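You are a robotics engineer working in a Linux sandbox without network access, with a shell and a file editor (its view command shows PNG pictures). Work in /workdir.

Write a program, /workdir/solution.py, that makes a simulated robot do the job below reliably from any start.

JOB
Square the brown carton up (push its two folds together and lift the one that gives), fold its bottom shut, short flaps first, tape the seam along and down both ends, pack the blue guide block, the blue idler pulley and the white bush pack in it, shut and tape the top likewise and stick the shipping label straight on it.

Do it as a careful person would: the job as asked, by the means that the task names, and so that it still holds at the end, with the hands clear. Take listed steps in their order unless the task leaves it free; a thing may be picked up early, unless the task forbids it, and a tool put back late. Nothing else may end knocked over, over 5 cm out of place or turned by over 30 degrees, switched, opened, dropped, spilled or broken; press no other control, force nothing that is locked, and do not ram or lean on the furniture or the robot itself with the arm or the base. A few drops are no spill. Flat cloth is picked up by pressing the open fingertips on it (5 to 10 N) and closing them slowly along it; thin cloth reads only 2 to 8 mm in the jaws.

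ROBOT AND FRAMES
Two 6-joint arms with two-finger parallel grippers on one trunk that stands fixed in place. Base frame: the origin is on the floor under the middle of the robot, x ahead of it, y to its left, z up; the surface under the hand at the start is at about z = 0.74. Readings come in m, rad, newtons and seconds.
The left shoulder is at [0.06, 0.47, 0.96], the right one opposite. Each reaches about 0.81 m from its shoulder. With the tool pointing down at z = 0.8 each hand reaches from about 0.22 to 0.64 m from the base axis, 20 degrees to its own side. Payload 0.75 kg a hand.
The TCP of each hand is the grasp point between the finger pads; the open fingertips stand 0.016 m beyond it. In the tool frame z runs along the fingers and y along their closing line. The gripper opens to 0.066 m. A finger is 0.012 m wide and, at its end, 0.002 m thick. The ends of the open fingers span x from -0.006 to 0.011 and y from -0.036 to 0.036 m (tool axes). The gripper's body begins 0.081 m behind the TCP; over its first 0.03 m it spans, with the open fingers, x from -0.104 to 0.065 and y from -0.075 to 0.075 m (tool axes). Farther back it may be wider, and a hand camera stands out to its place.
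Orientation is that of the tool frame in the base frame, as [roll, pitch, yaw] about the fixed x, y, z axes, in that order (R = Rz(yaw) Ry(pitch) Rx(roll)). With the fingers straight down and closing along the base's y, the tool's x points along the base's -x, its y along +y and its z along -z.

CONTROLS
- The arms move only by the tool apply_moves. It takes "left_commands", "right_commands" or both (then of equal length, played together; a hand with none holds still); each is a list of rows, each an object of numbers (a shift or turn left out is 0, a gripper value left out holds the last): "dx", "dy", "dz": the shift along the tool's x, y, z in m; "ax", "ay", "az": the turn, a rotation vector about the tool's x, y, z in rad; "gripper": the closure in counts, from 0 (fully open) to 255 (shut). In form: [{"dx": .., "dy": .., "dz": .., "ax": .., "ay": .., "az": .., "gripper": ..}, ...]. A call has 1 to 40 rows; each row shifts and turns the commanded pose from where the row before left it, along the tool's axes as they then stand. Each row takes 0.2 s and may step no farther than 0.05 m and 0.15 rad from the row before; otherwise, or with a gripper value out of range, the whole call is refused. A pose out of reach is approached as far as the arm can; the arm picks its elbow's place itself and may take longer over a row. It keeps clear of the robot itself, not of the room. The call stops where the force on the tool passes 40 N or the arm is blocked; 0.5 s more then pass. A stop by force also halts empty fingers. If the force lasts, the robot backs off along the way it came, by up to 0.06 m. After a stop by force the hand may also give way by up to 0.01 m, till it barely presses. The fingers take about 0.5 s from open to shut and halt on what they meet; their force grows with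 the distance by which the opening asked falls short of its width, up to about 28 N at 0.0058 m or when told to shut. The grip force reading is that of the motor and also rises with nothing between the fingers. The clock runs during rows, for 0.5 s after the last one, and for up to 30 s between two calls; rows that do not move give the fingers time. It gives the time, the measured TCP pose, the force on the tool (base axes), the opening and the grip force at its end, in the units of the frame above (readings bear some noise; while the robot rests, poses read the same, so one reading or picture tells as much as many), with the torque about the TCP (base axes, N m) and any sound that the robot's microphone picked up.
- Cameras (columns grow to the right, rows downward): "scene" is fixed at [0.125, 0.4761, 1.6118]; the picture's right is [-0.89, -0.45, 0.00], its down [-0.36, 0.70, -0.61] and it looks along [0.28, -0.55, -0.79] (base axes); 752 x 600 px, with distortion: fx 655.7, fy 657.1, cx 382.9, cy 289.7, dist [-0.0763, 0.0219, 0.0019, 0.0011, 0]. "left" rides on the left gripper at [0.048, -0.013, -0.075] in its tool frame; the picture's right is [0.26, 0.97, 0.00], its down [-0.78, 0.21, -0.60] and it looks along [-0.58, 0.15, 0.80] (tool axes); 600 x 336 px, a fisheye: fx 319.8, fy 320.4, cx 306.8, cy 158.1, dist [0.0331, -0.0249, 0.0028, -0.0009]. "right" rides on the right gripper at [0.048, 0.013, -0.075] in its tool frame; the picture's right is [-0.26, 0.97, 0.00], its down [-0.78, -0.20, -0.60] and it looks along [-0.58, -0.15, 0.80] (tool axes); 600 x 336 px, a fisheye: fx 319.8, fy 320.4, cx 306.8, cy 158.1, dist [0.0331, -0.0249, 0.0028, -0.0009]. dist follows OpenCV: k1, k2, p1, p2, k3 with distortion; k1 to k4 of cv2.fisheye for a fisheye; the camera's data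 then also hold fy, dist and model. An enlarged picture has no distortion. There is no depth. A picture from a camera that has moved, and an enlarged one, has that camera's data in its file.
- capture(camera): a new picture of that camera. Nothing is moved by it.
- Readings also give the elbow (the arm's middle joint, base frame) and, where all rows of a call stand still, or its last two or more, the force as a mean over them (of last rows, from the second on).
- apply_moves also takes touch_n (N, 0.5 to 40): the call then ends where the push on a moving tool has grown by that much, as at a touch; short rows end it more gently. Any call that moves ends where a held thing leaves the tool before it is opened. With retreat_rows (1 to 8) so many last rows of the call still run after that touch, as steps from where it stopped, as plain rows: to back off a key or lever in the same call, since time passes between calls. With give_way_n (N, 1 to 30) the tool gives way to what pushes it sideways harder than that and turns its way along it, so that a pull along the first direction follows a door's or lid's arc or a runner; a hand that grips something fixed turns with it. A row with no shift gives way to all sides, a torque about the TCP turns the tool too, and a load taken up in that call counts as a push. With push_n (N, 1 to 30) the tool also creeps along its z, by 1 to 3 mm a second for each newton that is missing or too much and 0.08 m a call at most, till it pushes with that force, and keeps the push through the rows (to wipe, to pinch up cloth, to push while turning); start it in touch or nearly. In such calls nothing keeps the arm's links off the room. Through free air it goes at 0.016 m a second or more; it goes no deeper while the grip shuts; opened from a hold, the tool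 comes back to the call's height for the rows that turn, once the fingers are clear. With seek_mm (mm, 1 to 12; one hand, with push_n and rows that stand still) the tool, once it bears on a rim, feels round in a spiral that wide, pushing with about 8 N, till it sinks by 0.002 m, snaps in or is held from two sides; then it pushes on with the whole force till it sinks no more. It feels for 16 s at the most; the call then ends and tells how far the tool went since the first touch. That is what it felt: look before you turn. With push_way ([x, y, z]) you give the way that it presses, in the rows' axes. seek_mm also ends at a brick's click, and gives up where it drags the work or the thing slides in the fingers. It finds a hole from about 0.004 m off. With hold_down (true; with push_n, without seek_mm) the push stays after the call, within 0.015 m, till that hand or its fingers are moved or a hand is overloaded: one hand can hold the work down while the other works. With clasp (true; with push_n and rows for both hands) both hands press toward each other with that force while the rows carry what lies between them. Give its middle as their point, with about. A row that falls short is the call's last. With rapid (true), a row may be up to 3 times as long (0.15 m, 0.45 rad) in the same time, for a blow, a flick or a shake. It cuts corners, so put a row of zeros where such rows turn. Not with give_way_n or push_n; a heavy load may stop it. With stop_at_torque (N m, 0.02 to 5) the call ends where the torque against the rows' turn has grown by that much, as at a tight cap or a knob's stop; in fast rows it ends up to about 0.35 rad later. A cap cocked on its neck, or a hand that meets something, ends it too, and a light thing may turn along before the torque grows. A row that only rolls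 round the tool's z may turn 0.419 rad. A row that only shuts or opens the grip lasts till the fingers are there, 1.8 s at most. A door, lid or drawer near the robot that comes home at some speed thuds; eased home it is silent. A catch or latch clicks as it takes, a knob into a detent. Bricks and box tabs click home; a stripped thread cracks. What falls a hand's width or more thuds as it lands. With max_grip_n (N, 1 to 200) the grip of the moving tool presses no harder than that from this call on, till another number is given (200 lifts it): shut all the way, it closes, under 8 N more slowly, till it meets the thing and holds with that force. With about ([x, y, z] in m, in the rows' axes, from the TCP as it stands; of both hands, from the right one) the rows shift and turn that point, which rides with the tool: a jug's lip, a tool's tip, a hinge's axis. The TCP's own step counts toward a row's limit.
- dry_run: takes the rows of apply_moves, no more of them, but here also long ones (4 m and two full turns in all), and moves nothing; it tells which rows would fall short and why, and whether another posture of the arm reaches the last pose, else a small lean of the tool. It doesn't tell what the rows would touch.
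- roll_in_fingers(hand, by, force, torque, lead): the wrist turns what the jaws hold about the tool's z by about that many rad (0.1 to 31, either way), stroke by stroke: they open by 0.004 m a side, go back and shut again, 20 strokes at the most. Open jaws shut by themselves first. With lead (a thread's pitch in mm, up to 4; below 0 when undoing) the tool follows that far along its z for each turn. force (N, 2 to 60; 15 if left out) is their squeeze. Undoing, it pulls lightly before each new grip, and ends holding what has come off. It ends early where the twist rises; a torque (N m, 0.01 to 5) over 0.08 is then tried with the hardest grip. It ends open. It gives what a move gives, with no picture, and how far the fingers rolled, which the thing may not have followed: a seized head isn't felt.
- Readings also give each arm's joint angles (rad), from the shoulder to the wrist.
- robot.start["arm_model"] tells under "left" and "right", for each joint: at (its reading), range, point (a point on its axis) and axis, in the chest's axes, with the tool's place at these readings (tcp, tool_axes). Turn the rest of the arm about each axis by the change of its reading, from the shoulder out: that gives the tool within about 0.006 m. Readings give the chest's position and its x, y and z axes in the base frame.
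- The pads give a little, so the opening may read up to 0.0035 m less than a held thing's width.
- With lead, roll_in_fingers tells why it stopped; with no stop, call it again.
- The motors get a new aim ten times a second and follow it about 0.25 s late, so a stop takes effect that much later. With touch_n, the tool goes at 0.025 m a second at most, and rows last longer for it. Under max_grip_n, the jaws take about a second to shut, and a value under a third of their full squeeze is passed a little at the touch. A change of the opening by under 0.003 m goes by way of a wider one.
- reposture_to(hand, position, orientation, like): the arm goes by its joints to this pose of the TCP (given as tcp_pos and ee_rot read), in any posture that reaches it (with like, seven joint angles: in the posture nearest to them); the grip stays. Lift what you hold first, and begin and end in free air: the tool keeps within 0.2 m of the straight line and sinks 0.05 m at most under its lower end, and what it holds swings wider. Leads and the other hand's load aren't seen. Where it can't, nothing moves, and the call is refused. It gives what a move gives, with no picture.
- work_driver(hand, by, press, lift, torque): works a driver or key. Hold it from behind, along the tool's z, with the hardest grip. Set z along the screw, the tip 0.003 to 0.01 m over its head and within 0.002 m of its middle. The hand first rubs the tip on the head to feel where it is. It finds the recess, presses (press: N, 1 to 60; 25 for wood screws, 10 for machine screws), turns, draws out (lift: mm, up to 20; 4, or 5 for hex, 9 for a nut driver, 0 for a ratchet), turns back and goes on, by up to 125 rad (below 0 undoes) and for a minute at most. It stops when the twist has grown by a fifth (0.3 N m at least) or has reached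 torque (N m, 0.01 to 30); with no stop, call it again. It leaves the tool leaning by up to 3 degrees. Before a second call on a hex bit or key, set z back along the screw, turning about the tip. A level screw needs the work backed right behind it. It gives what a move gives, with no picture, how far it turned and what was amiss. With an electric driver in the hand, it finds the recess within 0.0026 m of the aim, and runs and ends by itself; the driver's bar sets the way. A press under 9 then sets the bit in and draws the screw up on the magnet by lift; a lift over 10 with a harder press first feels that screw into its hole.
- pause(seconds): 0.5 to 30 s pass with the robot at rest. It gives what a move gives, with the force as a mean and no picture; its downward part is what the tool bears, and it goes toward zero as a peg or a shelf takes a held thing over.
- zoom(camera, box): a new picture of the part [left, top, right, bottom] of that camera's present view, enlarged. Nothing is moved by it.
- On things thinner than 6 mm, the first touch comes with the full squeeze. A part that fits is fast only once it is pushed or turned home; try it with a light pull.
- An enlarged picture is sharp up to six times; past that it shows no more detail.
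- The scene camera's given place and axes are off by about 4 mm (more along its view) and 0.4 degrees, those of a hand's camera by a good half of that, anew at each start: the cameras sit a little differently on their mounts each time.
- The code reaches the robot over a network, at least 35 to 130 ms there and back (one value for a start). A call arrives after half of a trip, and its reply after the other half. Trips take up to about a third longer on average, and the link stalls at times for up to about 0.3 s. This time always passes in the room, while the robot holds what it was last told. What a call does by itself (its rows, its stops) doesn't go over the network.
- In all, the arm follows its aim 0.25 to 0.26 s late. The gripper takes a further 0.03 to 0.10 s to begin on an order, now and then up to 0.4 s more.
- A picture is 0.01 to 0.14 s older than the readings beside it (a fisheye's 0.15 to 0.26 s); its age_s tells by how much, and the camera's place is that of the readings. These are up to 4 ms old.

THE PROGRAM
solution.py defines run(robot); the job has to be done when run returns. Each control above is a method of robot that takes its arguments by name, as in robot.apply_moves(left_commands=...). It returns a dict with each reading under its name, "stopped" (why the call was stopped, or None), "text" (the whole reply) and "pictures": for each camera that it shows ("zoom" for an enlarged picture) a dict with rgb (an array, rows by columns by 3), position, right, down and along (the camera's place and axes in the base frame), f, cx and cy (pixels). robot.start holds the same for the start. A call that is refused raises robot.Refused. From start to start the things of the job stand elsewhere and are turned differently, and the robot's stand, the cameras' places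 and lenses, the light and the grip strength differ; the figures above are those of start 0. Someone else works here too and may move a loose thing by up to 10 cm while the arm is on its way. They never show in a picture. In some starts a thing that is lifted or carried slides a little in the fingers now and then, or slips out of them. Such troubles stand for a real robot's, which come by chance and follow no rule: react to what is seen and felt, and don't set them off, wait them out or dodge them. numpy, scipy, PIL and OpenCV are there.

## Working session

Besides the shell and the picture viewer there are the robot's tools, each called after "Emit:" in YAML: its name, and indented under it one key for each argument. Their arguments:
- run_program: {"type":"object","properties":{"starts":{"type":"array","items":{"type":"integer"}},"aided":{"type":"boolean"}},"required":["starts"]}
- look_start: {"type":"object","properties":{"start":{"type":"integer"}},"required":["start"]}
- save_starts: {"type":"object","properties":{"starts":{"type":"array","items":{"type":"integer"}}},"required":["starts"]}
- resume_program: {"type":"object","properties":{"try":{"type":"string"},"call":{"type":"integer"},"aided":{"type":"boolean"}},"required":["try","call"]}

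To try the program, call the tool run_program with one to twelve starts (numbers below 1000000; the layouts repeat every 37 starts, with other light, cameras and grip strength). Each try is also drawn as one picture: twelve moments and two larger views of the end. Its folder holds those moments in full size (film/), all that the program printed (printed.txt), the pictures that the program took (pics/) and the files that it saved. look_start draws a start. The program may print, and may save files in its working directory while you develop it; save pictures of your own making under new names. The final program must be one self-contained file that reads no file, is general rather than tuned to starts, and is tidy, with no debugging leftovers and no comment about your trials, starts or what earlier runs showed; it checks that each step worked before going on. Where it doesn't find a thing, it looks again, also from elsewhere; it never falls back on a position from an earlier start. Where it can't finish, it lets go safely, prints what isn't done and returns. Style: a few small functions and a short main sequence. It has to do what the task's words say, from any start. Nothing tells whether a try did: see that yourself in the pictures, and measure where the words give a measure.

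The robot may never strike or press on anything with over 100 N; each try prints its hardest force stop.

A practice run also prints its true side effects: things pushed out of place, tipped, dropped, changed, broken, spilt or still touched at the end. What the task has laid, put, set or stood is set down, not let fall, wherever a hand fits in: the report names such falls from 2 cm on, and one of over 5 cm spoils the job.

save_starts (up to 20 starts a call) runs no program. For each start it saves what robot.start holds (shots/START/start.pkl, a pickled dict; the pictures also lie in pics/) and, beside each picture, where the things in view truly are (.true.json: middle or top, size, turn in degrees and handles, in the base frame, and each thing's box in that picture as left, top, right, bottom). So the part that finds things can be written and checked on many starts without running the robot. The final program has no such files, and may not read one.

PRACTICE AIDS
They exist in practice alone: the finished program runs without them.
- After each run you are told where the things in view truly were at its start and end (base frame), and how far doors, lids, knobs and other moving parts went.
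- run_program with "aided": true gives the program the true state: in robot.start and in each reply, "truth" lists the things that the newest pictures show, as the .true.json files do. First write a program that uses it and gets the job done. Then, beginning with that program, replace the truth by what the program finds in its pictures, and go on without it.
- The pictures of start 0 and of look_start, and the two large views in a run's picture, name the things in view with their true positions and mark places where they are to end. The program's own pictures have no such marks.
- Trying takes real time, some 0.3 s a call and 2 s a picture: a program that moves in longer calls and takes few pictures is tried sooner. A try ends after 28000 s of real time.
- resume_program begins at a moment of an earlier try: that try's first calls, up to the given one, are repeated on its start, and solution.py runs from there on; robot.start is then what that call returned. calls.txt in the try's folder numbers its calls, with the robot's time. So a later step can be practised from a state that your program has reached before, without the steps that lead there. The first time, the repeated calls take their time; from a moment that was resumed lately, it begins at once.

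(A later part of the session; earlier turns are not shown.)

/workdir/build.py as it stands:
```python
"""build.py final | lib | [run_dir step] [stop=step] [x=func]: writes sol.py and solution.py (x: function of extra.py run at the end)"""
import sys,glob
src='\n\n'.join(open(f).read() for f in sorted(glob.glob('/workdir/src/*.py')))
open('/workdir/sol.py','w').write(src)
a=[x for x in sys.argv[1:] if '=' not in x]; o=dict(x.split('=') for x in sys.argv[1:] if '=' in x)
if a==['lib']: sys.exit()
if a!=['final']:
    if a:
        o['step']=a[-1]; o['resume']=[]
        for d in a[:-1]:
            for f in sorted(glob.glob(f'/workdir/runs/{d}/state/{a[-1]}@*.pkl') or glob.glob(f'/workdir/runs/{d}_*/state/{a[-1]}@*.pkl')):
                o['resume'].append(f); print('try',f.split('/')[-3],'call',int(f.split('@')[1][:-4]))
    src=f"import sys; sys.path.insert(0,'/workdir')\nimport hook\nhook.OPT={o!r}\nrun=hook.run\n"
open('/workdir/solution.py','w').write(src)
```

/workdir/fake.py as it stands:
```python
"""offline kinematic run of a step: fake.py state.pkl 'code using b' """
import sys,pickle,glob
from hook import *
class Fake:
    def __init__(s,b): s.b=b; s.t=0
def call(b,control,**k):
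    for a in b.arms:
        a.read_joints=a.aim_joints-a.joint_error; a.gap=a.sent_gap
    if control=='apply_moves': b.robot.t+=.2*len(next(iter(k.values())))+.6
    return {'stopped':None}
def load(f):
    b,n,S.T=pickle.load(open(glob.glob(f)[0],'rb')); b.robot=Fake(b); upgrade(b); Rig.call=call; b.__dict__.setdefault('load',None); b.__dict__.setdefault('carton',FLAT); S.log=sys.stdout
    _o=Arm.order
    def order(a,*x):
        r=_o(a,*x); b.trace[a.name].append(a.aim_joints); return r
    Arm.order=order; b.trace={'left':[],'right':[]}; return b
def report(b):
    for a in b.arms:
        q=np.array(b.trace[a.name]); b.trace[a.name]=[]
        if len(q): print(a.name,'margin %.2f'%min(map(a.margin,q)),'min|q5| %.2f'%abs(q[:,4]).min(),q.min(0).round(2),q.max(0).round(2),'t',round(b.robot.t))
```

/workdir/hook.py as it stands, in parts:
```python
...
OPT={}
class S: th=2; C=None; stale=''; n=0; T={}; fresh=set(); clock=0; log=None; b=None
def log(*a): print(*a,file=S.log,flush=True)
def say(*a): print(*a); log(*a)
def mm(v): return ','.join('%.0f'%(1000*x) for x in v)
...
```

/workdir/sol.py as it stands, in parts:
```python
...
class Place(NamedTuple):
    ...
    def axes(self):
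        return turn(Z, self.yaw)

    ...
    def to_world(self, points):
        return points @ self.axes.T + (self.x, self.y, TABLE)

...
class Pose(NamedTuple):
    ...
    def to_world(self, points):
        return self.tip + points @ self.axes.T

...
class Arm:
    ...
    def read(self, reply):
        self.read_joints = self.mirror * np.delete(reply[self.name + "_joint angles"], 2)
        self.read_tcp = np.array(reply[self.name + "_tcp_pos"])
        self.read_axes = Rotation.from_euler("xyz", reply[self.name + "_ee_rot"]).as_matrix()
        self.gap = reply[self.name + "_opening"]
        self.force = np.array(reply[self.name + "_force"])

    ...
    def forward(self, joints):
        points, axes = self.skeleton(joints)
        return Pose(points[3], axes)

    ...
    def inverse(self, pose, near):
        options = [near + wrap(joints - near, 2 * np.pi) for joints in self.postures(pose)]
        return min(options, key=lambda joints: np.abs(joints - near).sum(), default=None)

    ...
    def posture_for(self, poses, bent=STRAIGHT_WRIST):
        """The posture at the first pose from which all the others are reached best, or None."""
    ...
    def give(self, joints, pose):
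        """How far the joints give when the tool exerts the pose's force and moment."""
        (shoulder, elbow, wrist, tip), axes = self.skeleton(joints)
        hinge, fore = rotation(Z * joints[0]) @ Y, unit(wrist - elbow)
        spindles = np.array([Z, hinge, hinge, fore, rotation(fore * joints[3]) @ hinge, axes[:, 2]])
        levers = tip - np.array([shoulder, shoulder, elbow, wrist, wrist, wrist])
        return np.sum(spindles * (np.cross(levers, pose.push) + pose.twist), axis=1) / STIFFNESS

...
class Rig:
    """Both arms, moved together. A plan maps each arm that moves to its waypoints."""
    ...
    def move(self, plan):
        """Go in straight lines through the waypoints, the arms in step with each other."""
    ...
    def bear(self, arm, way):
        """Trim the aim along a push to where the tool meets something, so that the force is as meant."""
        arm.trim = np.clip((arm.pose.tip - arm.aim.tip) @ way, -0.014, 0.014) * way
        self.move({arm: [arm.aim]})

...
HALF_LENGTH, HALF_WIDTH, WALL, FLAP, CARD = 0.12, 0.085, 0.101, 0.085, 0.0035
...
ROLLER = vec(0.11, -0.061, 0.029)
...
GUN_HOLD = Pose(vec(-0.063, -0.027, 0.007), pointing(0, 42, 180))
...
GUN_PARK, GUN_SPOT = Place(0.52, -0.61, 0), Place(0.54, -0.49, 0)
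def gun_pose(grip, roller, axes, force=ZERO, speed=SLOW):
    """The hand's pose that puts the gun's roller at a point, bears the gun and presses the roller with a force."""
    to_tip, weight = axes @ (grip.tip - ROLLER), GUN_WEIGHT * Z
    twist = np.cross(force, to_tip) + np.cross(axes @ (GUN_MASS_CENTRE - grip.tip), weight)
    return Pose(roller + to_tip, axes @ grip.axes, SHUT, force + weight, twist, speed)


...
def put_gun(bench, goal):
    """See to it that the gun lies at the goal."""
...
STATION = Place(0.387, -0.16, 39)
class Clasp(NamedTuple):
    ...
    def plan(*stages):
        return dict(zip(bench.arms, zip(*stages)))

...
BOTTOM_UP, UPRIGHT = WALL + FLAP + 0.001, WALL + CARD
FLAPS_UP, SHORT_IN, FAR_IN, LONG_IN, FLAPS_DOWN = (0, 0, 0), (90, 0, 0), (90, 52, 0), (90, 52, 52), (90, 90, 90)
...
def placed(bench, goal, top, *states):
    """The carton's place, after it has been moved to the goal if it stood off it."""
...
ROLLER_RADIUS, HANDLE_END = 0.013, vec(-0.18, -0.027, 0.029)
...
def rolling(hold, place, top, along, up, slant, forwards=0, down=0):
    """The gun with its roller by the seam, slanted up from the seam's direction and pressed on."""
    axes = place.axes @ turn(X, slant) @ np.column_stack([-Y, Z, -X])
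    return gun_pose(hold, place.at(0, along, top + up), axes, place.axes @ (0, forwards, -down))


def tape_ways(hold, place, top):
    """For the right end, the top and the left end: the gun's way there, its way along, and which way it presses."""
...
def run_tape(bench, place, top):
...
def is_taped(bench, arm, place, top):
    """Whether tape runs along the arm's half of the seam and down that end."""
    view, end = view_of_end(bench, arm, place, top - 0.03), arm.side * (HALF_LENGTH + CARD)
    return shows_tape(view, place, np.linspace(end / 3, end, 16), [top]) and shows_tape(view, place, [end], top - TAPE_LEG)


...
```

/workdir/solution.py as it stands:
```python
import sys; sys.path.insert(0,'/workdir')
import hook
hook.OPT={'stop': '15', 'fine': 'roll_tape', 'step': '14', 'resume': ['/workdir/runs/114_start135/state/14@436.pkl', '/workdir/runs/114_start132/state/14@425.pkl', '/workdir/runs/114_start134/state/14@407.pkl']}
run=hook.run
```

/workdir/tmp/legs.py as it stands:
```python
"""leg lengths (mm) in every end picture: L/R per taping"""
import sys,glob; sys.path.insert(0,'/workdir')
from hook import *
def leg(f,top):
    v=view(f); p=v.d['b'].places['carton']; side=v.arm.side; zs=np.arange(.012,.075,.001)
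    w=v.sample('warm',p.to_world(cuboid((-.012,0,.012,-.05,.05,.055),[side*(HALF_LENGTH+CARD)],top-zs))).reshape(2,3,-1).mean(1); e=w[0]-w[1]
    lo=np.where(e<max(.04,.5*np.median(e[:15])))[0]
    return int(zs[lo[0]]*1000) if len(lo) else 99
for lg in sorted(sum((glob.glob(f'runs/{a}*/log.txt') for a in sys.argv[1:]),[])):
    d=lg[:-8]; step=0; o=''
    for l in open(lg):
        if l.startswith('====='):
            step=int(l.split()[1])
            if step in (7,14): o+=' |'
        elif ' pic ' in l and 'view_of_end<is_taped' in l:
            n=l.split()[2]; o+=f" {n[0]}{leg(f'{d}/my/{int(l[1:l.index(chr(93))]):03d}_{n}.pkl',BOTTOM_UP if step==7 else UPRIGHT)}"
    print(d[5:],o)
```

```bash
cd /workdir && grep ROLLER runs/115_start135/log.txt | sed 's/||.*//; s/ [a-z_<]* | l.*| r/ r/' | cut -c1-150; python3 tmp/legs.py 115
```

```text
[447] 1061s r 545,-330,1072 e 0,-1,-15 f 1,1,-7 o22 ROLLER -16,-195,52 sl90 hand91 F 1,0,-7 t86 
[448] 1063s r 522,-298,1055 e 1,-1,-4 f 6,1,-4 o22 ROLLER -11,-141,39 sl95 hand95 F 5,-3,-4 t87 
[451] 1068s r 615,-416,923 e -0,-3,-5 f -6,2,-5 o22 ROLLER -2,-172,13 sl148 hand148 F -3,5,-5 t89 
[452] 1070s r 609,-407,864 e -0,-2,-3 f 1,0,-3 o22 ROLLER -1,-162,-46 sl148 hand148 F 1,-0,-3 t89 
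[453] 1071s r 596,-386,856 e -1,3,-11 f 10,-8,-6 o22 ROLLER -2,-136,-53 sl148 hand149 F 3,-13,-6 t88 
[454] 1072s r 595,-387,857 e -2,2,-10 f 12,-8,-6 o22 ROLLER -2,-137,-52 sl148 hand149 F 5,-13,-6 t88 
[455] 1073s r 595,-387,899 e -3,4,-12 f 5,-5,-7 o22 ROLLER -1,-137,-9 sl149 hand150 F 1,-7,-7 t89 
[456] 1074s r 590,-372,941 e -5,15,-10 f 5,-1,-5 o22 ROLLER -1,-125,28 sl146 hand147 F 3,-4,-5 t88 
[457] 1077s r 538,-312,1014 e 1,-1,-6 f 5,-0,-4 o22 ROLLER 0,-107,23 sl114 hand115 F 4,-3,-4 t88 
[458] 1079s r 509,-277,1025 e -0,-4,-2 f 3,-1,8 o22 ROLLER -2,-105,13 sl98 hand98 F 2,-2,8 t88 
[459] 1080s r 509,-277,1025 e 0,-4,-1 f 2,0,10 o22 ROLLER -4,-105,13 sl99 hand98 F 2,-1,10 t88 
[460] 1082s r 457,-208,1033 e 4,-6,-1 f 3,-0,9 o22 ROLLER 0,-48,12 sl88 hand87 F 2,-2,9 t89 
[461] 1083s r 457,-207,1034 e 3,-5,-0 f 3,0,9 o22 ROLLER -1,-49,12 sl88 hand87 F 3,-2,9 t89 
[462] 1084s r 457,-207,1034 e 3,-5,-0 f 3,0,9 o22 ROLLER 0,-50,12 sl87 hand87 F 2,-2,9 t89 
[463] 1088s r 457,-207,1034 e 3,-5,-0 f 3,-0,8 o22 ROLLER 0,-50,12 sl87 hand87 F 2,-2,8 t89 
[464] 1089s r 457,-208,1034 e 3,-5,-1 f 3,-0,9 o22 ROLLER -2,-48,12 sl88 hand87 F 2,-2,9 t89 
[465] 1090s r 457,-208,1034 e 3,-5,-1 f 1,1,9 o22 ROLLER -2,-48,12 sl88 hand87 F 1,-0,9 t89 
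[466] 1091s r 457,-208,1034 e 3,-5,-1 f 1,0,7 o22 ROLLER -2,-48,12 sl88 hand87 F 1,-0,7 t89 
[467] 1094s r 348,-58,1036 e 9,-5,-0 f 0,-3,11 o22 ROLLER 3,103,13 sl77 hand78 F -2,-3,11 t88 
[468] 1096s r 289,9,1022 e -2,-0,-5 f -1,-5,-5 o22 ROLLER -5,140,7 sl60 hand60 F -4,-4,-5 t87 
[469] 1098s r 255,54,963 e -2,-1,-7 f 0,-6,-5 o22 ROLLER -5,137,-16 sl37 hand38 F -4,-5,-5 t88 
[470] 1099s r 254,56,948 e -0,-1,-7 f -4,-0,-4 o23 ROLLER -4,135,-29 sl36 hand32 F -3,2,-4 t87 
[471] 1100s r 254,56,948 e -0,-1,-7 f -4,7,-4 o22 ROLLER -5,135,-29 sl36 hand32 F 2,8,-4 t88 
[472] 1102s r 255,55,893 e 0,-2,-7 f -4,7,-2 o23 ROLLER -8,135,-84 sl36 hand32 F 1,8,-2 t87 
[473] 1102s r 241,72,902 e -0,-3,-6 f 0,-6,-2 o23 ROLLER -7,164,-81 sl39 hand34 F -4,-5,-2 t88 
[474] 1105s r 253,61,952 e 2,-1,-11 f 0,7,-5 o23 ROLLER -4,218,-67 sl65 hand59 F 4,5,-5 t87 
[475] 1107s r 270,38,1016 e -1,1,-8 f -1,6,-4 o23 ROLLER -2,246,-7 sl83 hand79 F 3,5,-4 t87 
[476] 1109s r 318,-35,1084 e -2,0,-4 f 2,6,-4 o23 ROLLER -12,190,67 sl94 hand89 F 5,3,-4 t86 
[477] 1111s r 318,-35,1084 e -2,0,-3 f 2,5,-4 o22 ROLLER -10,190,67 sl93 hand89 F 4,3,-4 t86 
[478] 1116s r 318,-36,1084 e -1,-1,-3 f 1,4,-4 o22 ROLLER -10,189,67 sl93 hand89 F 3,2,-4 t86 
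[479] 1120s run_tape<tape_seam | r 543,-333,1085 e -1,-4,-2 f -5,-1,-6 o22 ROLLER -17,-183,69 sl94 hand90 F -4,2,-6 t86 
115_start135  | l99 r99
```

```bash
cd /workdir && cat >> extra.py <<'E'

def wallb(b):
    edge,lift=HALF_LENGTH+CARD,ROLLER_RADIUS; end=edge+lift; top=UPRIGHT if int(OPT['step'])==14 else BOTTOM_UP
    V={'old':[(end+.004,lift,60),(end+.002,-.01,38),(end-.006,-.014,33,-8)],
       'dwell':[(end+.004,lift,60)]+[(end+.002,-.01,38)]*4+[(end-.006,-.014,33,-8)],
       'clear':[(end+.008,lift+.004,62)]+[(end+.01,-.008,33)]*3+[(end-.002,-.008,33),(end-.006,-.012,33,-4),(end-.006,-.014,33,-8)]}
    orig=sol.tape_ways
    place=placed(b,STATION,top,LONG_IN)
    for name in OPT.get('v','old,dwell,clear').split(','):
        def ways(hold,place,top):
            w=orig(hold,place,top); w[3]=([rolling(hold,place,top,*s) for s in V[name]],*w[3][1:]); return w
        sol.tape_ways=ways; log('VARIANT',name)
        run_tape(b,place,top); put_gun(b,GUN_PARK)
E
head -5 extra.py; python3 build.py 114_start135 114_start132 114_start134 14 stop=14 x=wallb v=old,dwell,clear,old,dwell,clear
cat > tmp/wb.py <<'E'
import sys,glob,re
for lg in sorted(sum((glob.glob(f'runs/{a}*/log.txt') for a in sys.argv[1:]),[])):
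    L=[l for l in open(lg) if 'roll_tape' in l and l[0]=='[' or l.startswith('VARIANT')]; v=''
    for i,l in enumerate(L):
        if l[0]=='V': v=l.split()[1]
        if 'roll_tape<run_tape' not in l: continue
        o=''
        for l in L[i+2:i+5]:
            m=re.search(r'\| r \S+ e (\S+) f \S+ (o\d+) ROLLER (\S+) sl(\d+) hand(\d+) F (\S+) t(\d+)',l)
            if m: o+=' | %-10s %s %-11s d%-2d F%-3s t%s'%(m[1],m[2],m[3],int(m[4])-int(m[5]),m[6].split(',')[1],m[7])
        print(lg[14:-8].ljust(3),v.ljust(5),o)
E
```

```text
from hook import *
def ends(b,top=BOTTOM_UP):
    p=b.places['carton']
    for a in b.arms:
        t=p.at(0,a.side*.12,top-.04)
try 114_start135 call 436
try 114_start132 call 425
try 114_start134 call 407
```

Emit:
resume_program:
  try: "114_start135"
  call: 436
  aided: true

```text
start 135: the program ran to its end; ended at 1818 s after 282 calls; force stops 0; side effects: none; picture: runs/116_start135/film.png
truly, at the start (base frame, m): brown carton middle [0.42, -0.065, 0.742], turned -90.0 degrees; blue guide block middle [0.425, 0.102, 0.754], turned -81.0 degrees; brown carton inside top [0.375, -0.065, 0.828], turned -90.0 degrees; blue idler pulley middle [0.292, 0.272, 0.753], turned 116.0 degrees; white bush pack middle [0.423, 0.201, 0.755], turned 147.0 degrees; shipping label middle [0.535, 0.17, 0.815], turned -90.0 degrees; label feeder middle [0.561, 0.17, 0.777], turned -90.0 degrees; brown carton left bottom flap middle [0.33, -0.03, 0.749], turned to 0.0 degrees (shut 90.0, open 0.0); brown carton front bottom flap middle [0.326, -0.065, 0.742], turned to 0.0 degrees (shut 90.0, open 0.0); brown carton left wall middle [0.42, -0.03, 0.749], turned to 2.0 degrees (shut 90.0, open 0.0); brown carton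 back bottom flap middle [0.326, -0.235, 0.752], turned to 0.0 degrees (shut 90.0, open 0.0); brown carton back wall middle [0.42, -0.235, 0.752], turned to 178.0 degrees (shut 90.0, open 0.0); brown carton left top flap middle [0.51, -0.03, 0.749], turned to 0.0 degrees (shut 90.0, open 0.0); brown carton front top flap middle [0.514, -0.065, 0.742], turned to 0.0 degrees (shut 90.0, open 0.0); brown carton right bottom flap middle [0.33, -0.27, 0.745], turned to -0.0 degrees (shut 90.0, open 0.0); brown carton right wall middle [0.42, -0.27, 0.745], turned to 2.0 degrees (shut 90.0, open 0.0)
truly, at the end (base frame, m): brown carton middle [0.473, -0.139, 0.792], turned -52.0 degrees; shipping label middle [0.535, 0.17, 0.815], turned -90.0 degrees; red tape gun middle [0.484, -0.623, 0.769], turned 0.0 degrees; brown carton right wall middle [0.48, -0.29, 0.792], turned to 88.8 degrees (shut 90.0, open 0.0); brown carton right top flap middle [0.453, -0.256, 0.839], turned to 90.3 degrees (shut 90.0, open 0.0); brown carton back top flap middle [0.372, -0.222, 0.843], turned to 90.2 degrees (shut 90.0, open 0.0); brown carton back wall middle [0.338, -0.249, 0.792], turned to 91.2 degrees (shut 90.0, open 0.0); brown carton front top flap middle [0.439, -0.166, 0.843], turned to 90.3 degrees (shut 90.0, open 0.0)
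truly, parts that move: brown carton left bottom flap turns from 90 (shut) to 0 (open) degrees: 0 at the start, 0 to 89.8 on the way, 89.7 at the end; brown carton front bottom flap turns from 90 (shut) to 0 (open) degrees: 0 at the start, 0 to 0 on the way, 0 at the end; brown carton left wall turns from 90 (shut) to 0 (open) degrees: 2 at the start, 2 to 88.8 on the way, 88.8 at the end; brown carton back bottom flap turns from 90 (shut) to 0 (open) degrees: 0 at the start, 0 to 90 on the way, 90 at the end; brown carton back wall turns from 90 (shut) to 0 (open) degrees: 178 at the start, 91.2 to 178 on the way, 91.2 at the end; brown carton left top flap turns from 90 (shut) to 0 (open) degrees: 0 at the start, 0 to 91.9 on the way, 91.6 at the end; brown carton front top flap turns from 90 (shut) to 0 (open) degrees: 0 at the start, 0 to 90.4 on the way, 90.3 at the end; brown carton right bottom flap turns from 90 (shut) to 0 (open) degrees: -0 at the start, -0 to -0 on the way, -0 at the end
  ! call 451 follows<roll_tape stopped in row 24 (right hand): the held thing left the tool {}
DONE 1818s call 718 C 405,-194,792 y38 up90 p0 w89 bt90 ft90 rt90
```

Emit:
resume_program:
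  try: "114_start134"
  call: 407
  aided: true

```text
start 134: the program ran to its end; ended at 1603 s after 212 calls; force stops 0; side effects: none; picture: runs/117_start134/film.png
truly, at the start (base frame, m): brown carton middle [0.42, -0.115, 0.742], turned -90.0 degrees; blue guide block middle [0.313, 0.138, 0.754], turned 2.0 degrees; brown carton inside top [0.375, -0.115, 0.828], turned -90.0 degrees; blue idler pulley middle [0.474, 0.243, 0.753], turned 91.0 degrees; white bush pack middle [0.432, 0.102, 0.755], turned 138.0 degrees; shipping label middle [0.535, 0.12, 0.815], turned -90.0 degrees; brown carton left bottom flap middle [0.33, -0.08, 0.749], turned to 0.0 degrees (shut 90.0, open 0.0); brown carton front bottom flap middle [0.326, -0.115, 0.742], turned to 0.0 degrees (shut 90.0, open 0.0); brown carton left wall middle [0.42, -0.08, 0.749], turned to 2.0 degrees (shut 90.0, open 0.0); brown carton back bottom flap middle [0.326, -0.285, 0.752], turned to 0.0 degrees (shut 90.0, open 0.0); brown carton left top flap middle [0.51, -0.08, 0.749], turned to 0.0 degrees (shut 90.0, open 0.0); brown carton front top flap middle [0.514, -0.115, 0.742], turned to 0.0 degrees (shut 90.0, open 0.0); brown carton back wall middle [0.42, -0.285, 0.752], turned to 178.0 degrees (shut 90.0, open 0.0); brown carton right bottom flap middle [0.33, -0.32, 0.745], turned to -0.0 degrees (shut 90.0, open 0.0); brown carton right wall middle [0.42, -0.32, 0.745], turned to 2.0 degrees (shut 90.0, open 0.0); brown carton back top flap middle [0.514, -0.285, 0.752], turned to 0.0 degrees (shut 90.0, open 0.0)
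truly, at the end (base frame, m): brown carton middle [0.475, -0.133, 0.792], turned -51.0 degrees; shipping label middle [0.535, 0.12, 0.815], turned -90.0 degrees; red tape gun middle [0.492, -0.615, 0.769], turned 0.0 degrees; brown carton right wall middle [0.485, -0.283, 0.792], turned to 88.9 degrees (shut 90.0, open 0.0); brown carton right top flap middle [0.458, -0.25, 0.839], turned to 90.0 degrees (shut 90.0, open 0.0); brown carton back top flap middle [0.376, -0.217, 0.843], turned to 90.2 degrees (shut 90.0, open 0.0); brown carton back wall middle [0.342, -0.245, 0.792], turned to 91.1 degrees (shut 90.0, open 0.0); brown carton front top flap middle [0.442, -0.16, 0.843], turned to 90.3 degrees (shut 90.0, open 0.0)
truly, parts that move: brown carton left bottom flap turns from 90 (shut) to 0 (open) degrees: 0 at the start, 0 to 150.1 on the way, 89.7 at the end; brown carton front bottom flap turns from 90 (shut) to 0 (open) degrees: 0 at the start, 0 to 90.3 on the way, 90 at the end; brown carton left wall turns from 90 (shut) to 0 (open) degrees: 2 at the start, 2 to 135 on the way, 88.9 at the end; brown carton back bottom flap turns from 90 (shut) to 0 (open) degrees: 0 at the start, 0 to 90.4 on the way, 90 at the end; brown carton left top flap turns from 90 (shut) to 0 (open) degrees: 0 at the start, 0 to 149.6 on the way, 90.9 at the end; brown carton front top flap turns from 90 (shut) to 0 (open) degrees: 0 at the start, -0.4 to 90.3 on the way, 90.3 at the end; brown carton back wall turns from 90 (shut) to 0 (open) degrees: 178 at the start, 45 to 178 on the way, 91.1 at the end; brown carton right bottom flap turns from 90 (shut) to 0 (open) degrees: -0 at the start, -0 to 154.4 on the way, 89.7 at the end
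DONE 1603s call 619 C 408,-189,792 y39 up90 p0 w89 bt90 ft90 rt90
```

```bash
cd /workdir && python3 tmp/wb.py 116 117
```

```text
135 dwell  | 6,-3,0     o22 5,113,12    d0  F-4  t89 | 5,-1,-7    o22 -3,138,-30  d4  F2   t89 | 5,-2,-8    o22 -1,135,-29  d4  F11  t88
135 clear  | -0,-0,-9   o22 -2,133,4    d0  F0   t87 | 2,-2,-14   o22 1,137,-27   d1  F11  t87 | 3,-3,-13   o22 1,137,-27   d1  F12  t87
135 old    | -4,-0,-21  o22 -6,143,-7   d0  F-2  t87 | 11,-5,-9   o22 7,138,-19   d0  F-0  t88 | 11,-8,-14  o22 8,137,-28   d2  F12  t87
135 dwell  | -4,-1,-17  o22 -25,144,-9  d-1 F-2  t80 | 12,-4,-8   o22 -10,134,-18 d-1 F-2  t84 | 12,-10,-14 o22 -19,134,-29 d1  F11  t84
135 clear  | -5,-3,-21  o22 -2,156,-8   d0  F-2  t87 | 19,-9,-17  o22 14,136,-20  d0  F6   t87 | 16,-15,-14 o22 13,137,-24  d0  F11  t87
134 old    | 7,-4,1     o22 -0,105,12   d0  F-3  t88 | 8,-5,-8    o24 -22,137,-40 d9  F-2  t91 | 9,-10,-14  o25 -27,139,-52 d11 F11  t92
134 dwell  | 7,-3,-1    o22 -3,114,13   d-1 F-4  t87 | 10,-5,-7   o24 -11,136,-33 d7  F-2  t88 | 14,-11,-15 o25 -28,136,-46 d9  F10  t90
134 clear  | 8,-2,0     o22 4,120,13    d-1 F-3  t88 | 13,-4,-15  o24 -3,137,-37  d6  F8   t87 | 17,-13,-15 o24 -21,137,-45 d10 F10  t90
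134 old    | -1,1,-13   o22 -7,140,-3   d0  F0   t87 | 12,-6,-7   o23 3,138,-26   d3  F-2  t87 | 19,-15,-15 o24 -14,139,-45 d9  F10  t90
134 dwell  | -4,-1,-20  o22 -13,146,-9  d0  F-2  t85 | 16,-6,-7   o22 -0,138,-21  d3  F-2  t86 | 20,-15,-14 o24 -7,136,-37  d7  F9   t87
134 clear  | -4,-3,-18  o22 -18,150,-8  d-1 F-2  t84 | 20,-9,-12  o22 -2,136,-24  d1  F5   t86 | 21,-17,-15 o23 -8,136,-33  d5  F9   t86
```

```bash
cd /workdir && python3 - <<'E'
from fake import *
b=load('runs/114_start132/state/7@*'); a=b.right
for top in BOTTOM_UP,UPRIGHT:
    w=tape_ways(GUN_HOLD,STATION,top)
    q=a.posture_for(w[0][0])
    for there,along,push in w:
        for p in there+along[:1]: q=a.inverse(p,q)
        rel=(ROLLER-GUN_HOLD.tip)@GUN_HOLD.axes
        p0=gun_pose(GUN_HOLD,p.to_world(rel),p.axes@GUN_HOLD.axes.T)
        d=a.forward(q+a.give(q,p)-a.give(q,p0)).to_world(rel)-p.to_world(rel)
        print(top,mm((p.push-p0.push)@STATION.axes/1000),mm(d@STATION.axes))
E
cat >> extra.py <<'E'

def wallf(b):
    edge,lift=HALF_LENGTH+CARD,ROLLER_RADIUS; end=edge+lift; top=UPRIGHT if int(OPT['step'])==14 else BOTTOM_UP
    orig=sol.tape_ways; bear=Rig.bear
    place=placed(b,STATION,top,LONG_IN)
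    Rig.bear=lambda s,arm,way: s.move({arm:[arm.aim]}) if way[1]<-.5 else bear(s,arm,way)
    for F in map(float,OPT['v'].split(',')):
        def ways(hold,place,top):
            w=orig(hold,place,top); R=lambda L:[rolling(hold,place,top,*s) for s in L]
            w[3]=(R([(end+.008,lift+.004,62)]+[(end+.008,-.004,33)]*3+[(end,-.004,33),(end,-.006,33,-F)]),R([(end,-.058,33,-F)])+w[3][1][1:],w[3][2]); return w
        sol.tape_ways=ways; log('VARIANT',F)
        run_tape(b,place,top); put_gun(b,GUN_PARK)
        place=placed(b,STATION,top,FLAPS_DOWN); ok=is_taped(b,b.left,place,top); say(F,ok)
        if ok: break
E
python3 build.py 114_start135 114_start132 114_start134 14 stop=14 x=wallf v=2,3.5,5,6.5,8,10
```

```text
0.187 -0,8,0 3,25,5
0.187 0,0,-11 -11,-3,-19
0.187 0,0,-11 -9,-2,-18
0.187 0,-8,0 4,-31,7
0.10450000000000001 -0,8,0 2,25,4
0.10450000000000001 0,0,-11 -14,-2,-18
0.10450000000000001 0,0,-11 -12,-4,-18
0.10450000000000001 0,-8,0 2,-32,6
try 114_start135 call 436
try 114_start132 call 425
try 114_start134 call 407
```

Emit:
resume_program:
  try: "114_start135"
  call: 436
  aided: true

```text
start 135: the program ran to its end; ended at 1274 s after 86 calls; force stops 0; side effects: none; picture: runs/118_start135/film.png
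truly, at the start (base frame, m): brown carton middle [0.42, -0.065, 0.742], turned -90.0 degrees; blue guide block middle [0.425, 0.102, 0.754], turned -81.0 degrees; brown carton inside top [0.375, -0.065, 0.828], turned -90.0 degrees; blue idler pulley middle [0.292, 0.272, 0.753], turned 116.0 degrees; white bush pack middle [0.423, 0.201, 0.755], turned 147.0 degrees; shipping label middle [0.535, 0.17, 0.815], turned -90.0 degrees; label feeder middle [0.561, 0.17, 0.777], turned -90.0 degrees; brown carton left bottom flap middle [0.33, -0.03, 0.749], turned to 0.0 degrees (shut 90.0, open 0.0); brown carton front bottom flap middle [0.326, -0.065, 0.742], turned to 0.0 degrees (shut 90.0, open 0.0); brown carton left wall middle [0.42, -0.03, 0.749], turned to 2.0 degrees (shut 90.0, open 0.0); brown carton back bottom flap middle [0.326, -0.235, 0.752], turned to 0.0 degrees (shut 90.0, open 0.0); brown carton back wall middle [0.42, -0.235, 0.752], turned to 178.0 degrees (shut 90.0, open 0.0); brown carton left top flap middle [0.51, -0.03, 0.749], turned to 0.0 degrees (shut 90.0, open 0.0); brown carton front top flap middle [0.514, -0.065, 0.742], turned to 0.0 degrees (shut 90.0, open 0.0); brown carton right bottom flap middle [0.33, -0.27, 0.745], turned to -0.0 degrees (shut 90.0, open 0.0); brown carton right wall middle [0.42, -0.27, 0.745], turned to 2.0 degrees (shut 90.0, open 0.0)
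truly, at the end (base frame, m): brown carton middle [0.461, -0.117, 0.792], turned -52.0 degrees; shipping label middle [0.535, 0.17, 0.815], turned -90.0 degrees; red tape gun middle [0.488, -0.625, 0.769], turned -1.0 degrees
truly, parts that move: brown carton left bottom flap turns from 90 (shut) to 0 (open) degrees: 0 at the start, 0 to 89.8 on the way, 89.7 at the end; brown carton front bottom flap turns from 90 (shut) to 0 (open) degrees: 0 at the start, 0 to 0 on the way, 0 at the end; brown carton left wall turns from 90 (shut) to 0 (open) degrees: 2 at the start, 2 to 88.8 on the way, 88.7 at the end; brown carton back bottom flap turns from 90 (shut) to 0 (open) degrees: 0 at the start, 0 to 0 on the way, 0 at the end; brown carton back wall turns from 90 (shut) to 0 (open) degrees: 178 at the start, 91.2 to 178 on the way, 91.3 at the end; brown carton left top flap turns from 90 (shut) to 0 (open) degrees: 0 at the start, 0 to 91.9 on the way, 91.8 at the end; brown carton front top flap turns from 90 (shut) to 0 (open) degrees: 0 at the start, 0 to 90.4 on the way, 90.3 at the end; brown carton right bottom flap turns from 90 (shut) to 0 (open) degrees: -0 at the start, -0 to -0 on the way, -0 at the end
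2.0 False
3.5 True
DONE 1274s call 522 C? 394,-172,792 y38 up90 p0 w89
```

Emit:
resume_program:
  try: "114_start134"
  call: 407
  aided: true

```text
start 134: the program ran to its end; ended at 1809 s after 275 calls; force stops 0; side effects: none; picture: runs/119_start134/film.png
truly, at the start (base frame, m): brown carton middle [0.42, -0.115, 0.742], turned -90.0 degrees; blue guide block middle [0.313, 0.138, 0.754], turned 2.0 degrees; brown carton inside top [0.375, -0.115, 0.828], turned -90.0 degrees; blue idler pulley middle [0.474, 0.243, 0.753], turned 91.0 degrees; white bush pack middle [0.432, 0.102, 0.755], turned 138.0 degrees; shipping label middle [0.535, 0.12, 0.815], turned -90.0 degrees; brown carton left bottom flap middle [0.33, -0.08, 0.749], turned to 0.0 degrees (shut 90.0, open 0.0); brown carton front bottom flap middle [0.326, -0.115, 0.742], turned to 0.0 degrees (shut 90.0, open 0.0); brown carton left wall middle [0.42, -0.08, 0.749], turned to 2.0 degrees (shut 90.0, open 0.0); brown carton back bottom flap middle [0.326, -0.285, 0.752], turned to 0.0 degrees (shut 90.0, open 0.0); brown carton left top flap middle [0.51, -0.08, 0.749], turned to 0.0 degrees (shut 90.0, open 0.0); brown carton front top flap middle [0.514, -0.115, 0.742], turned to 0.0 degrees (shut 90.0, open 0.0); brown carton back wall middle [0.42, -0.285, 0.752], turned to 178.0 degrees (shut 90.0, open 0.0); brown carton right bottom flap middle [0.33, -0.32, 0.745], turned to -0.0 degrees (shut 90.0, open 0.0); brown carton right wall middle [0.42, -0.32, 0.745], turned to 2.0 degrees (shut 90.0, open 0.0); brown carton back top flap middle [0.514, -0.285, 0.752], turned to 0.0 degrees (shut 90.0, open 0.0)
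truly, at the end (base frame, m): brown carton middle [0.465, -0.103, 0.792], turned -54.0 degrees; shipping label middle [0.535, 0.12, 0.815], turned -90.0 degrees; brown carton back wall middle [0.326, -0.207, 0.792], turned to 91.0 degrees (shut 90.0, open 0.0); brown carton back top flap middle [0.361, -0.181, 0.843], turned to 90.2 degrees (shut 90.0, open 0.0); brown carton left top flap middle [0.35, -0.09, 0.838], turned to 90.9 degrees (shut 90.0, open 0.0)
truly, parts that move: brown carton left bottom flap turns from 90 (shut) to 0 (open) degrees: 0 at the start, 0 to 0 on the way, 0 at the end; brown carton front bottom flap turns from 90 (shut) to 0 (open) degrees: 0 at the start, 0 to 0 on the way, 0 at the end; brown carton left wall turns from 90 (shut) to 0 (open) degrees: 2 at the start, 2 to 89 on the way, 89 at the end; brown carton back bottom flap turns from 90 (shut) to 0 (open) degrees: 0 at the start, 0 to 0 on the way, 0 at the end; brown carton left top flap turns from 90 (shut) to 0 (open) degrees: 0 at the start, 0 to 91.2 on the way, 90.9 at the end; brown carton front top flap turns from 90 (shut) to 0 (open) degrees: 0 at the start, 0 to 90.3 on the way, 90.3 at the end; brown carton back wall turns from 90 (shut) to 0 (open) degrees: 178 at the start, 91 to 178 on the way, 91 at the end; brown carton right bottom flap turns from 90 (shut) to 0 (open) degrees: -0 at the start, -0 to -0 on the way, -0 at the end
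2.0 False
3.5 False
5.0 False
6.5 False
8.0 False
10.0 True
DONE 1809s call 682 C 396,-155,792 y36 up90 p0 w89 bt90 lt90
```

```bash
cd /workdir && sed -i 's/L\[i+2:i+5\]/L[i+3:i+6]/' tmp/wb.py; python3 tmp/wb.py 118 119; sed -i 's/BOTTOM_UP if step==7 else UPRIGHT/BOTTOM_UP if step==7 or os.environ.get("B") else UPRIGHT/; s/environ.get("B")/environ.get(chr(66))/' tmp/legs.py; python3 tmp/legs.py 118 119; grep -h "see carton" runs/11[89]*/log.txt
```

```text
135 2.0    | -1,-0,-15  o22 -5,137,-19  d0  F6   t88 | -1,-0,-15  o22 -5,135,-17  d-1 F5   t88 | -1,1,-7    o22 -3,236,-7   d0  F4   t88
135 2.0    | 2,-6,-5    o22 2,-137,-54  d-2 F-15 t89 | 2,-5,-4    o22 2,-137,-53  d-2 F-2  t89 | -1,10,-12  o22 1,-123,19   d-3 F-4  t88
135 3.5    | 3,-1,-20   o22 2,137,-24   d0  F9   t87 | 3,-1,-19   o22 2,137,-24   d0  F9   t87 | 2,0,-12    o22 3,241,-14   d0  F4   t87
135 3.5   
134 2.0    | -2,-1,-18  o22 -4,136,-23  d1  F7   t88 | -2,-1,-17  o22 -6,136,-22  d0  F7   t88 | -1,0,-10   o22 -6,237,-11  d1  F5   t88
134 2.0    | -1,-6,-10  o23 0,-136,-60  d-4 F-13 t90 | 1,-3,-6    o23 3,-137,-62  d-5 F-1  t90 | -1,9,-13   o24 7,-128,8    d-7 F-6  t90
134 3.5    | 4,-3,-16   o22 -5,136,-20  d1  F9   t87 | 3,-3,-17   o22 -7,136,-20  d1  F8   t87 | 1,0,-10    o22 -6,244,-11  d1  F5   t87
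134 3.5    | -1,-4,-10  o23 -2,-137,-61 d-5 F-13 t90 | -0,-2,-8   o23 -1,-136,-61 d-5 F-2  t90 | -1,11,-11  o24 -0,-130,5   d-8 F-6  t91
134 5.0    | 4,-3,-16   o22 -13,136,-25 d2  F6   t86 | 4,-4,-16   o22 -13,136,-24 d3  F4   t86 | 1,1,-7     o22 -4,247,-9   d3  F4   t87
134 5.0    | -1,-4,-11  o23 -2,-136,-59 d-4 F-11 t89 | 0,-2,-8    o23 -0,-137,-61 d-6 F-2  t90 | -2,11,-11  o24 1,-127,8    d-8 F-5  t90
134 6.5    | 9,-5,-18   o23 -5,136,-26  d3  F8   t87 | 10,-6,-18  o23 -4,136,-26  d4  F7   t87 | 0,0,-9     o23 2,253,-10   d4  F5   t90
134 6.5    | -0,-5,-10  o23 -7,-136,-60 d-5 F-13 t90 | 2,-2,-6    o23 -3,-137,-62 d-6 F-1  t90 | -0,9,-11   o24 -0,-128,8   d-8 F-5  t89
134 8.0    | 13,-7,-19  o23 -3,137,-31  d6  F10  t87 | 13,-7,-18  o23 -3,137,-31  d6  F8   t87 | 0,1,-10    o23 3,259,-12   d6  F6   t90
134 8.0    | -0,-4,-9   o23 -4,-136,-60 d-5 F-12 t90 | 1,-1,-6    o23 -1,-137,-61 d-5 F-0  t90 | -0,10,-11  o24 2,-128,8    d-8 F-6  t89
134 10.0   | 14,-8,-18  o24 -8,136,-34  d7  F11  t88 | 16,-8,-18  o24 -9,135,-34  d7  F10  t89 | 2,0,-8     o24 -2,261,-11  d7  F4   t90
134 10.0  
118_start135  l12 l41
119_start134  l12 l23 l20 l21 l23 l40
    see carton157/0 389,-163 y38.0 m0.85 ERR -0,1 y0.2
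    see carton105/0 389,-163 y38.0 m0.77 ERR -1,3 y0.3
    see carton105/0 393,-170 y38.5 m0.77 ERR -1,2 y0.3
    see carton157/0 393,-164 y38.5 m0.80 ERR 0,-5 y0.0
    see carton105/0 393,-164 y39.0 m0.69 ERR -1,-3 y0.5
    see carton105/0 397,-171 y38.5 m0.69 ERR -0,-5 y-0.1
    see carton105/0 399,-177 y39.0 m0.69 ERR -1,-4 y0.3
    see carton105/0 400,-180 y38.0 m0.63 ERR 0,-7 y-0.8
    see carton105/0 394,-158 y36.5 m0.69 ERR -1,-2 y-0.1
    see carton105/0 396,-164 y36.0 m0.67 ERR -2,-2 y-0.5
    see carton105/0 400,-171 y36.5 m0.69 ERR -1,-4 y0.1
    see carton105/0 404,-177 y36.5 m0.73 ERR -1,-5 y0.1
    see carton105/0 404,-178 y36.5 m0.63 ERR -1,-6 y-0.0
    see carton105/0 394,-158 y35.5 m0.69 ERR -1,-3 y-0.2
```

```bash
cd /workdir && python3 - <<'E'
s=open('extra.py').read()
s=s.replace("""R([(end,-.058,33,-F)])+w[3][1][1:],w[3][2]); return w""","""R([(end,-.035,33,-F),(end,-.064,33,-F)])+w[3][1][1:],w[3][2]); S.along=w[3][1]; return w""")
s=s.replace("""    for F in map(float""","""    mv=Rig.move
    Rig.move=lambda s,plan: all([mv(s,{s.right:p}) for p in (S.along[:1],S.along[1:2],S.along[2:])]) if plan.get(s.right) is getattr(S,'along',0) else mv(s,plan)
    for F in map(float""")
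open('extra.py','w').write(s)
E
python3 build.py 114_start135 114_start132 114_start134 14 stop=14 x=wallf v=3.5,5,6.5,8,10
```

```text
try 114_start135 call 436
try 114_start132 call 425
try 114_start134 call 407
```

Emit:
resume_program:
  try: "114_start134"
  call: 407
  aided: true

```text
start 134: the program ran to its end; ended at 1671 s after 236 calls; force stops 0; side effects: none; picture: runs/120_start134/film.png
truly, at the start (base frame, m): brown carton middle [0.42, -0.115, 0.742], turned -90.0 degrees; blue guide block middle [0.313, 0.138, 0.754], turned 2.0 degrees; brown carton inside top [0.375, -0.115, 0.828], turned -90.0 degrees; blue idler pulley middle [0.474, 0.243, 0.753], turned 91.0 degrees; white bush pack middle [0.432, 0.102, 0.755], turned 138.0 degrees; shipping label middle [0.535, 0.12, 0.815], turned -90.0 degrees; brown carton left bottom flap middle [0.33, -0.08, 0.749], turned to 0.0 degrees (shut 90.0, open 0.0); brown carton front bottom flap middle [0.326, -0.115, 0.742], turned to 0.0 degrees (shut 90.0, open 0.0); brown carton left wall middle [0.42, -0.08, 0.749], turned to 2.0 degrees (shut 90.0, open 0.0); brown carton back bottom flap middle [0.326, -0.285, 0.752], turned to 0.0 degrees (shut 90.0, open 0.0); brown carton left top flap middle [0.51, -0.08, 0.749], turned to 0.0 degrees (shut 90.0, open 0.0); brown carton front top flap middle [0.514, -0.115, 0.742], turned to 0.0 degrees (shut 90.0, open 0.0); brown carton back wall middle [0.42, -0.285, 0.752], turned to 178.0 degrees (shut 90.0, open 0.0); brown carton right bottom flap middle [0.33, -0.32, 0.745], turned to -0.0 degrees (shut 90.0, open 0.0); brown carton right wall middle [0.42, -0.32, 0.745], turned to 2.0 degrees (shut 90.0, open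 0.0); brown carton back top flap middle [0.514, -0.285, 0.752], turned to 0.0 degrees (shut 90.0, open 0.0)
truly, at the end (base frame, m): brown carton middle [0.465, -0.103, 0.792], turned -53.0 degrees; shipping label middle [0.535, 0.12, 0.815], turned -90.0 degrees; brown carton back wall middle [0.329, -0.21, 0.792], turned to 91.1 degrees (shut 90.0, open 0.0); brown carton back top flap middle [0.363, -0.184, 0.843], turned to 90.1 degrees (shut 90.0, open 0.0); brown carton left top flap middle [0.35, -0.093, 0.838], turned to 91.0 degrees (shut 90.0, open 0.0)
truly, parts that move: brown carton left bottom flap turns from 90 (shut) to 0 (open) degrees: 0 at the start, 0 to 89.7 on the way, 89.7 at the end; brown carton front bottom flap turns from 90 (shut) to 0 (open) degrees: 0 at the start, 0 to 0 on the way, 0 at the end; brown carton left wall turns from 90 (shut) to 0 (open) degrees: 2 at the start, 2 to 88.9 on the way, 88.9 at the end; brown carton back bottom flap turns from 90 (shut) to 0 (open) degrees: 0 at the start, 0 to 0 on the way, 0 at the end; brown carton left top flap turns from 90 (shut) to 0 (open) degrees: 0 at the start, 0 to 91.2 on the way, 91 at the end; brown carton front top flap turns from 90 (shut) to 0 (open) degrees: 0 at the start, 0 to 90.3 on the way, 90.3 at the end; brown carton back wall turns from 90 (shut) to 0 (open) degrees: 178 at the start, 91.1 to 178 on the way, 91.1 at the end; brown carton right bottom flap turns from 90 (shut) to 0 (open) degrees: -0 at the start, -0 to -0 on the way, -0 at the end
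3.5 False
5.0 False
6.5 False
8.0 False
10.0 True
DONE 1670s call 643 C 397,-156,792 y37 up90 p-0 w89 bt90 lt91
```

```bash
cd /workdir && grep -E "ROLLER.*hand3|VARI|heard" runs/120*/log.txt | sed 's/||.*//; s/ [a-z_<>]* | l.*| r/ r/' | cut -c1-150; python3 tmp/legs.py 120
```

```text
VARIANT 3.5
  ! call 422 follows<roll_tape  {'heard': 'rip'}
  ! call 424 follows<roll_tape  {'heard': 'snap, rip, rip'}
  ! call 425 follows<roll_tape  {'heard': 'rip'}
  ! call 432 lay_gun<put_gun  {'heard': 'snap'}
VARIANT 5.0
  ! call 458 follows<roll_tape  {'heard': 'rip, snap, rip'}
  ! call 460 follows<roll_tape  {'heard': 'snap, rip'}
  ! call 461 follows<roll_tape  {'heard': 'rip'}
  ! call 463 follows<roll_tape  {'heard': 'rip'}
  ! call 466 follows<roll_tape  {'heard': 'rip, rip, rip'}
[467] 1163s r 249,47,945 e 3,-4,-15 f -3,9,-5 o23 ROLLER -8,136,-25 sl34 hand31 F 4,9,-5 t87 
[468] 1164s r 249,47,945 e 3,-4,-15 f -1,9,-5 o23 ROLLER -8,136,-25 sl34 hand31 F 5,8,-5 t87 
[469] 1165s r 250,46,926 e 4,-5,-5 f -2,3,-3 o23 ROLLER -10,136,-46 sl35 hand32 F 0,4,-3 t87 
[470] 1166s r 250,46,896 e 4,-5,-6 f -3,3,-2 o23 ROLLER -8,137,-76 sl35 hand32 F -0,4,-2 t87 
  ! call 471 follows<roll_tape  {'heard': 'snap'}
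VARIANT 6.5
  ! call 502 follows<roll_tape  {'heard': 'rip, snap, rip'}
  ! call 504 follows<roll_tape  {'heard': 'snap, rip'}
  ! call 505 follows<roll_tape  {'heard': 'rip, rip'}
  ! call 507 follows<roll_tape  {'heard': 'rip'}
  ! call 510 follows<roll_tape  {'heard': 'rip, rip, rip'}
[511] 1291s r 257,46,945 e 8,-6,-17 f -2,9,-5 o23 ROLLER -9,136,-28 sl35 hand31 F 4,8,-5 t87 
[512] 1292s r 257,46,945 e 8,-5,-17 f -2,8,-6 o23 ROLLER -9,136,-28 sl35 hand31 F 3,7,-6 t87 
[513] 1293s r 258,45,926 e 9,-7,-7 f -2,3,-2 o23 ROLLER -9,137,-49 sl36 hand31 F 1,4,-2 t87 
[514] 1294s r 258,44,897 e 9,-8,-8 f -2,3,-2 o23 ROLLER -8,135,-78 sl35 hand31 F 0,4,-2 t87 
  ! call 515 follows<roll_tape  {'heard': 'snap'}
VARIANT 8.0
  ! call 558 follows<roll_tape  {'heard': 'rip, snap, rip'}
  ! call 559 bear<roll_tape  {'heard': 'rip'}
  ! call 560 follows<roll_tape  {'heard': 'snap, rip'}
  ! call 561 follows<roll_tape  {'heard': 'rip'}
  ! call 562 bear<roll_tape  {'heard': 'rip'}
  ! call 563 follows<roll_tape  {'heard': 'rip'}
  ! call 566 follows<roll_tape  {'heard': 'rip, rip'}
[567] 1451s r 270,62,941 e 10,-6,-20 f -2,10,-6 o23 ROLLER -1,137,-29 sl34 hand30 F 4,9,-6 t87 
[568] 1452s r 271,61,941 e 11,-7,-19 f -2,7,-5 o23 ROLLER 1,136,-30 sl35 hand30 F 2,7,-5 t87 
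[569] 1453s r 272,61,922 e 12,-7,-9 f -2,3,-2 o23 ROLLER 3,136,-49 sl35 hand30 F 0,4,-2 t87 
[570] 1454s r 272,61,894 e 12,-7,-9 f -2,3,-2 o23 ROLLER 2,136,-77 sl35 hand30 F -0,4,-2 t87 
  ! call 571 follows<roll_tape  {'heard': 'snap'}
VARIANT 10.0
  ! call 601 follows<roll_tape  {'heard': 'rip, snap, rip'}
  ! call 603 follows<roll_tape  {'heard': 'rip, snap, rip'}
  ! call 604 follows<roll_tape  {'heard': 'rip'}
  ! call 605 bear<roll_tape  {'heard': 'rip'}
  ! call 606 follows<roll_tape  {'heard': 'rip'}
  ! call 609 follows<roll_tape  {'heard': 'rip, rip'}
  ! call 610 follows<roll_tape  {'heard': 'rip'}
[610] 1577s r 279,53,945 e 15,-7,-15 f -3,11,-4 o24 ROLLER -3,136,-30 sl37 hand30 F 4,10,-4 t87 
[611] 1578s r 280,53,945 e 15,-7,-15 f -2,12,-5 o24 ROLLER -3,136,-30 sl37 hand30 F 5,11,-5 t87 
  ! call 612 follows<roll_tape  {'heard': 'rip, snap, rip'}
[612] 1579s r 279,52,922 e 15,-8,-9 f -4,4,-2 o24 ROLLER -2,137,-52 sl37 hand30 F -0,5,-2 t87 
[613] 1580s r 279,52,894 e 15,-8,-8 f -3,5,-2 o24 ROLLER -1,135,-80 sl37 hand30 F 1,6,-2 t87 
  ! call 614 follows<roll_tape  {'heard': 'snap'}
120_start134  l12 l12 l12 l12 l99
```

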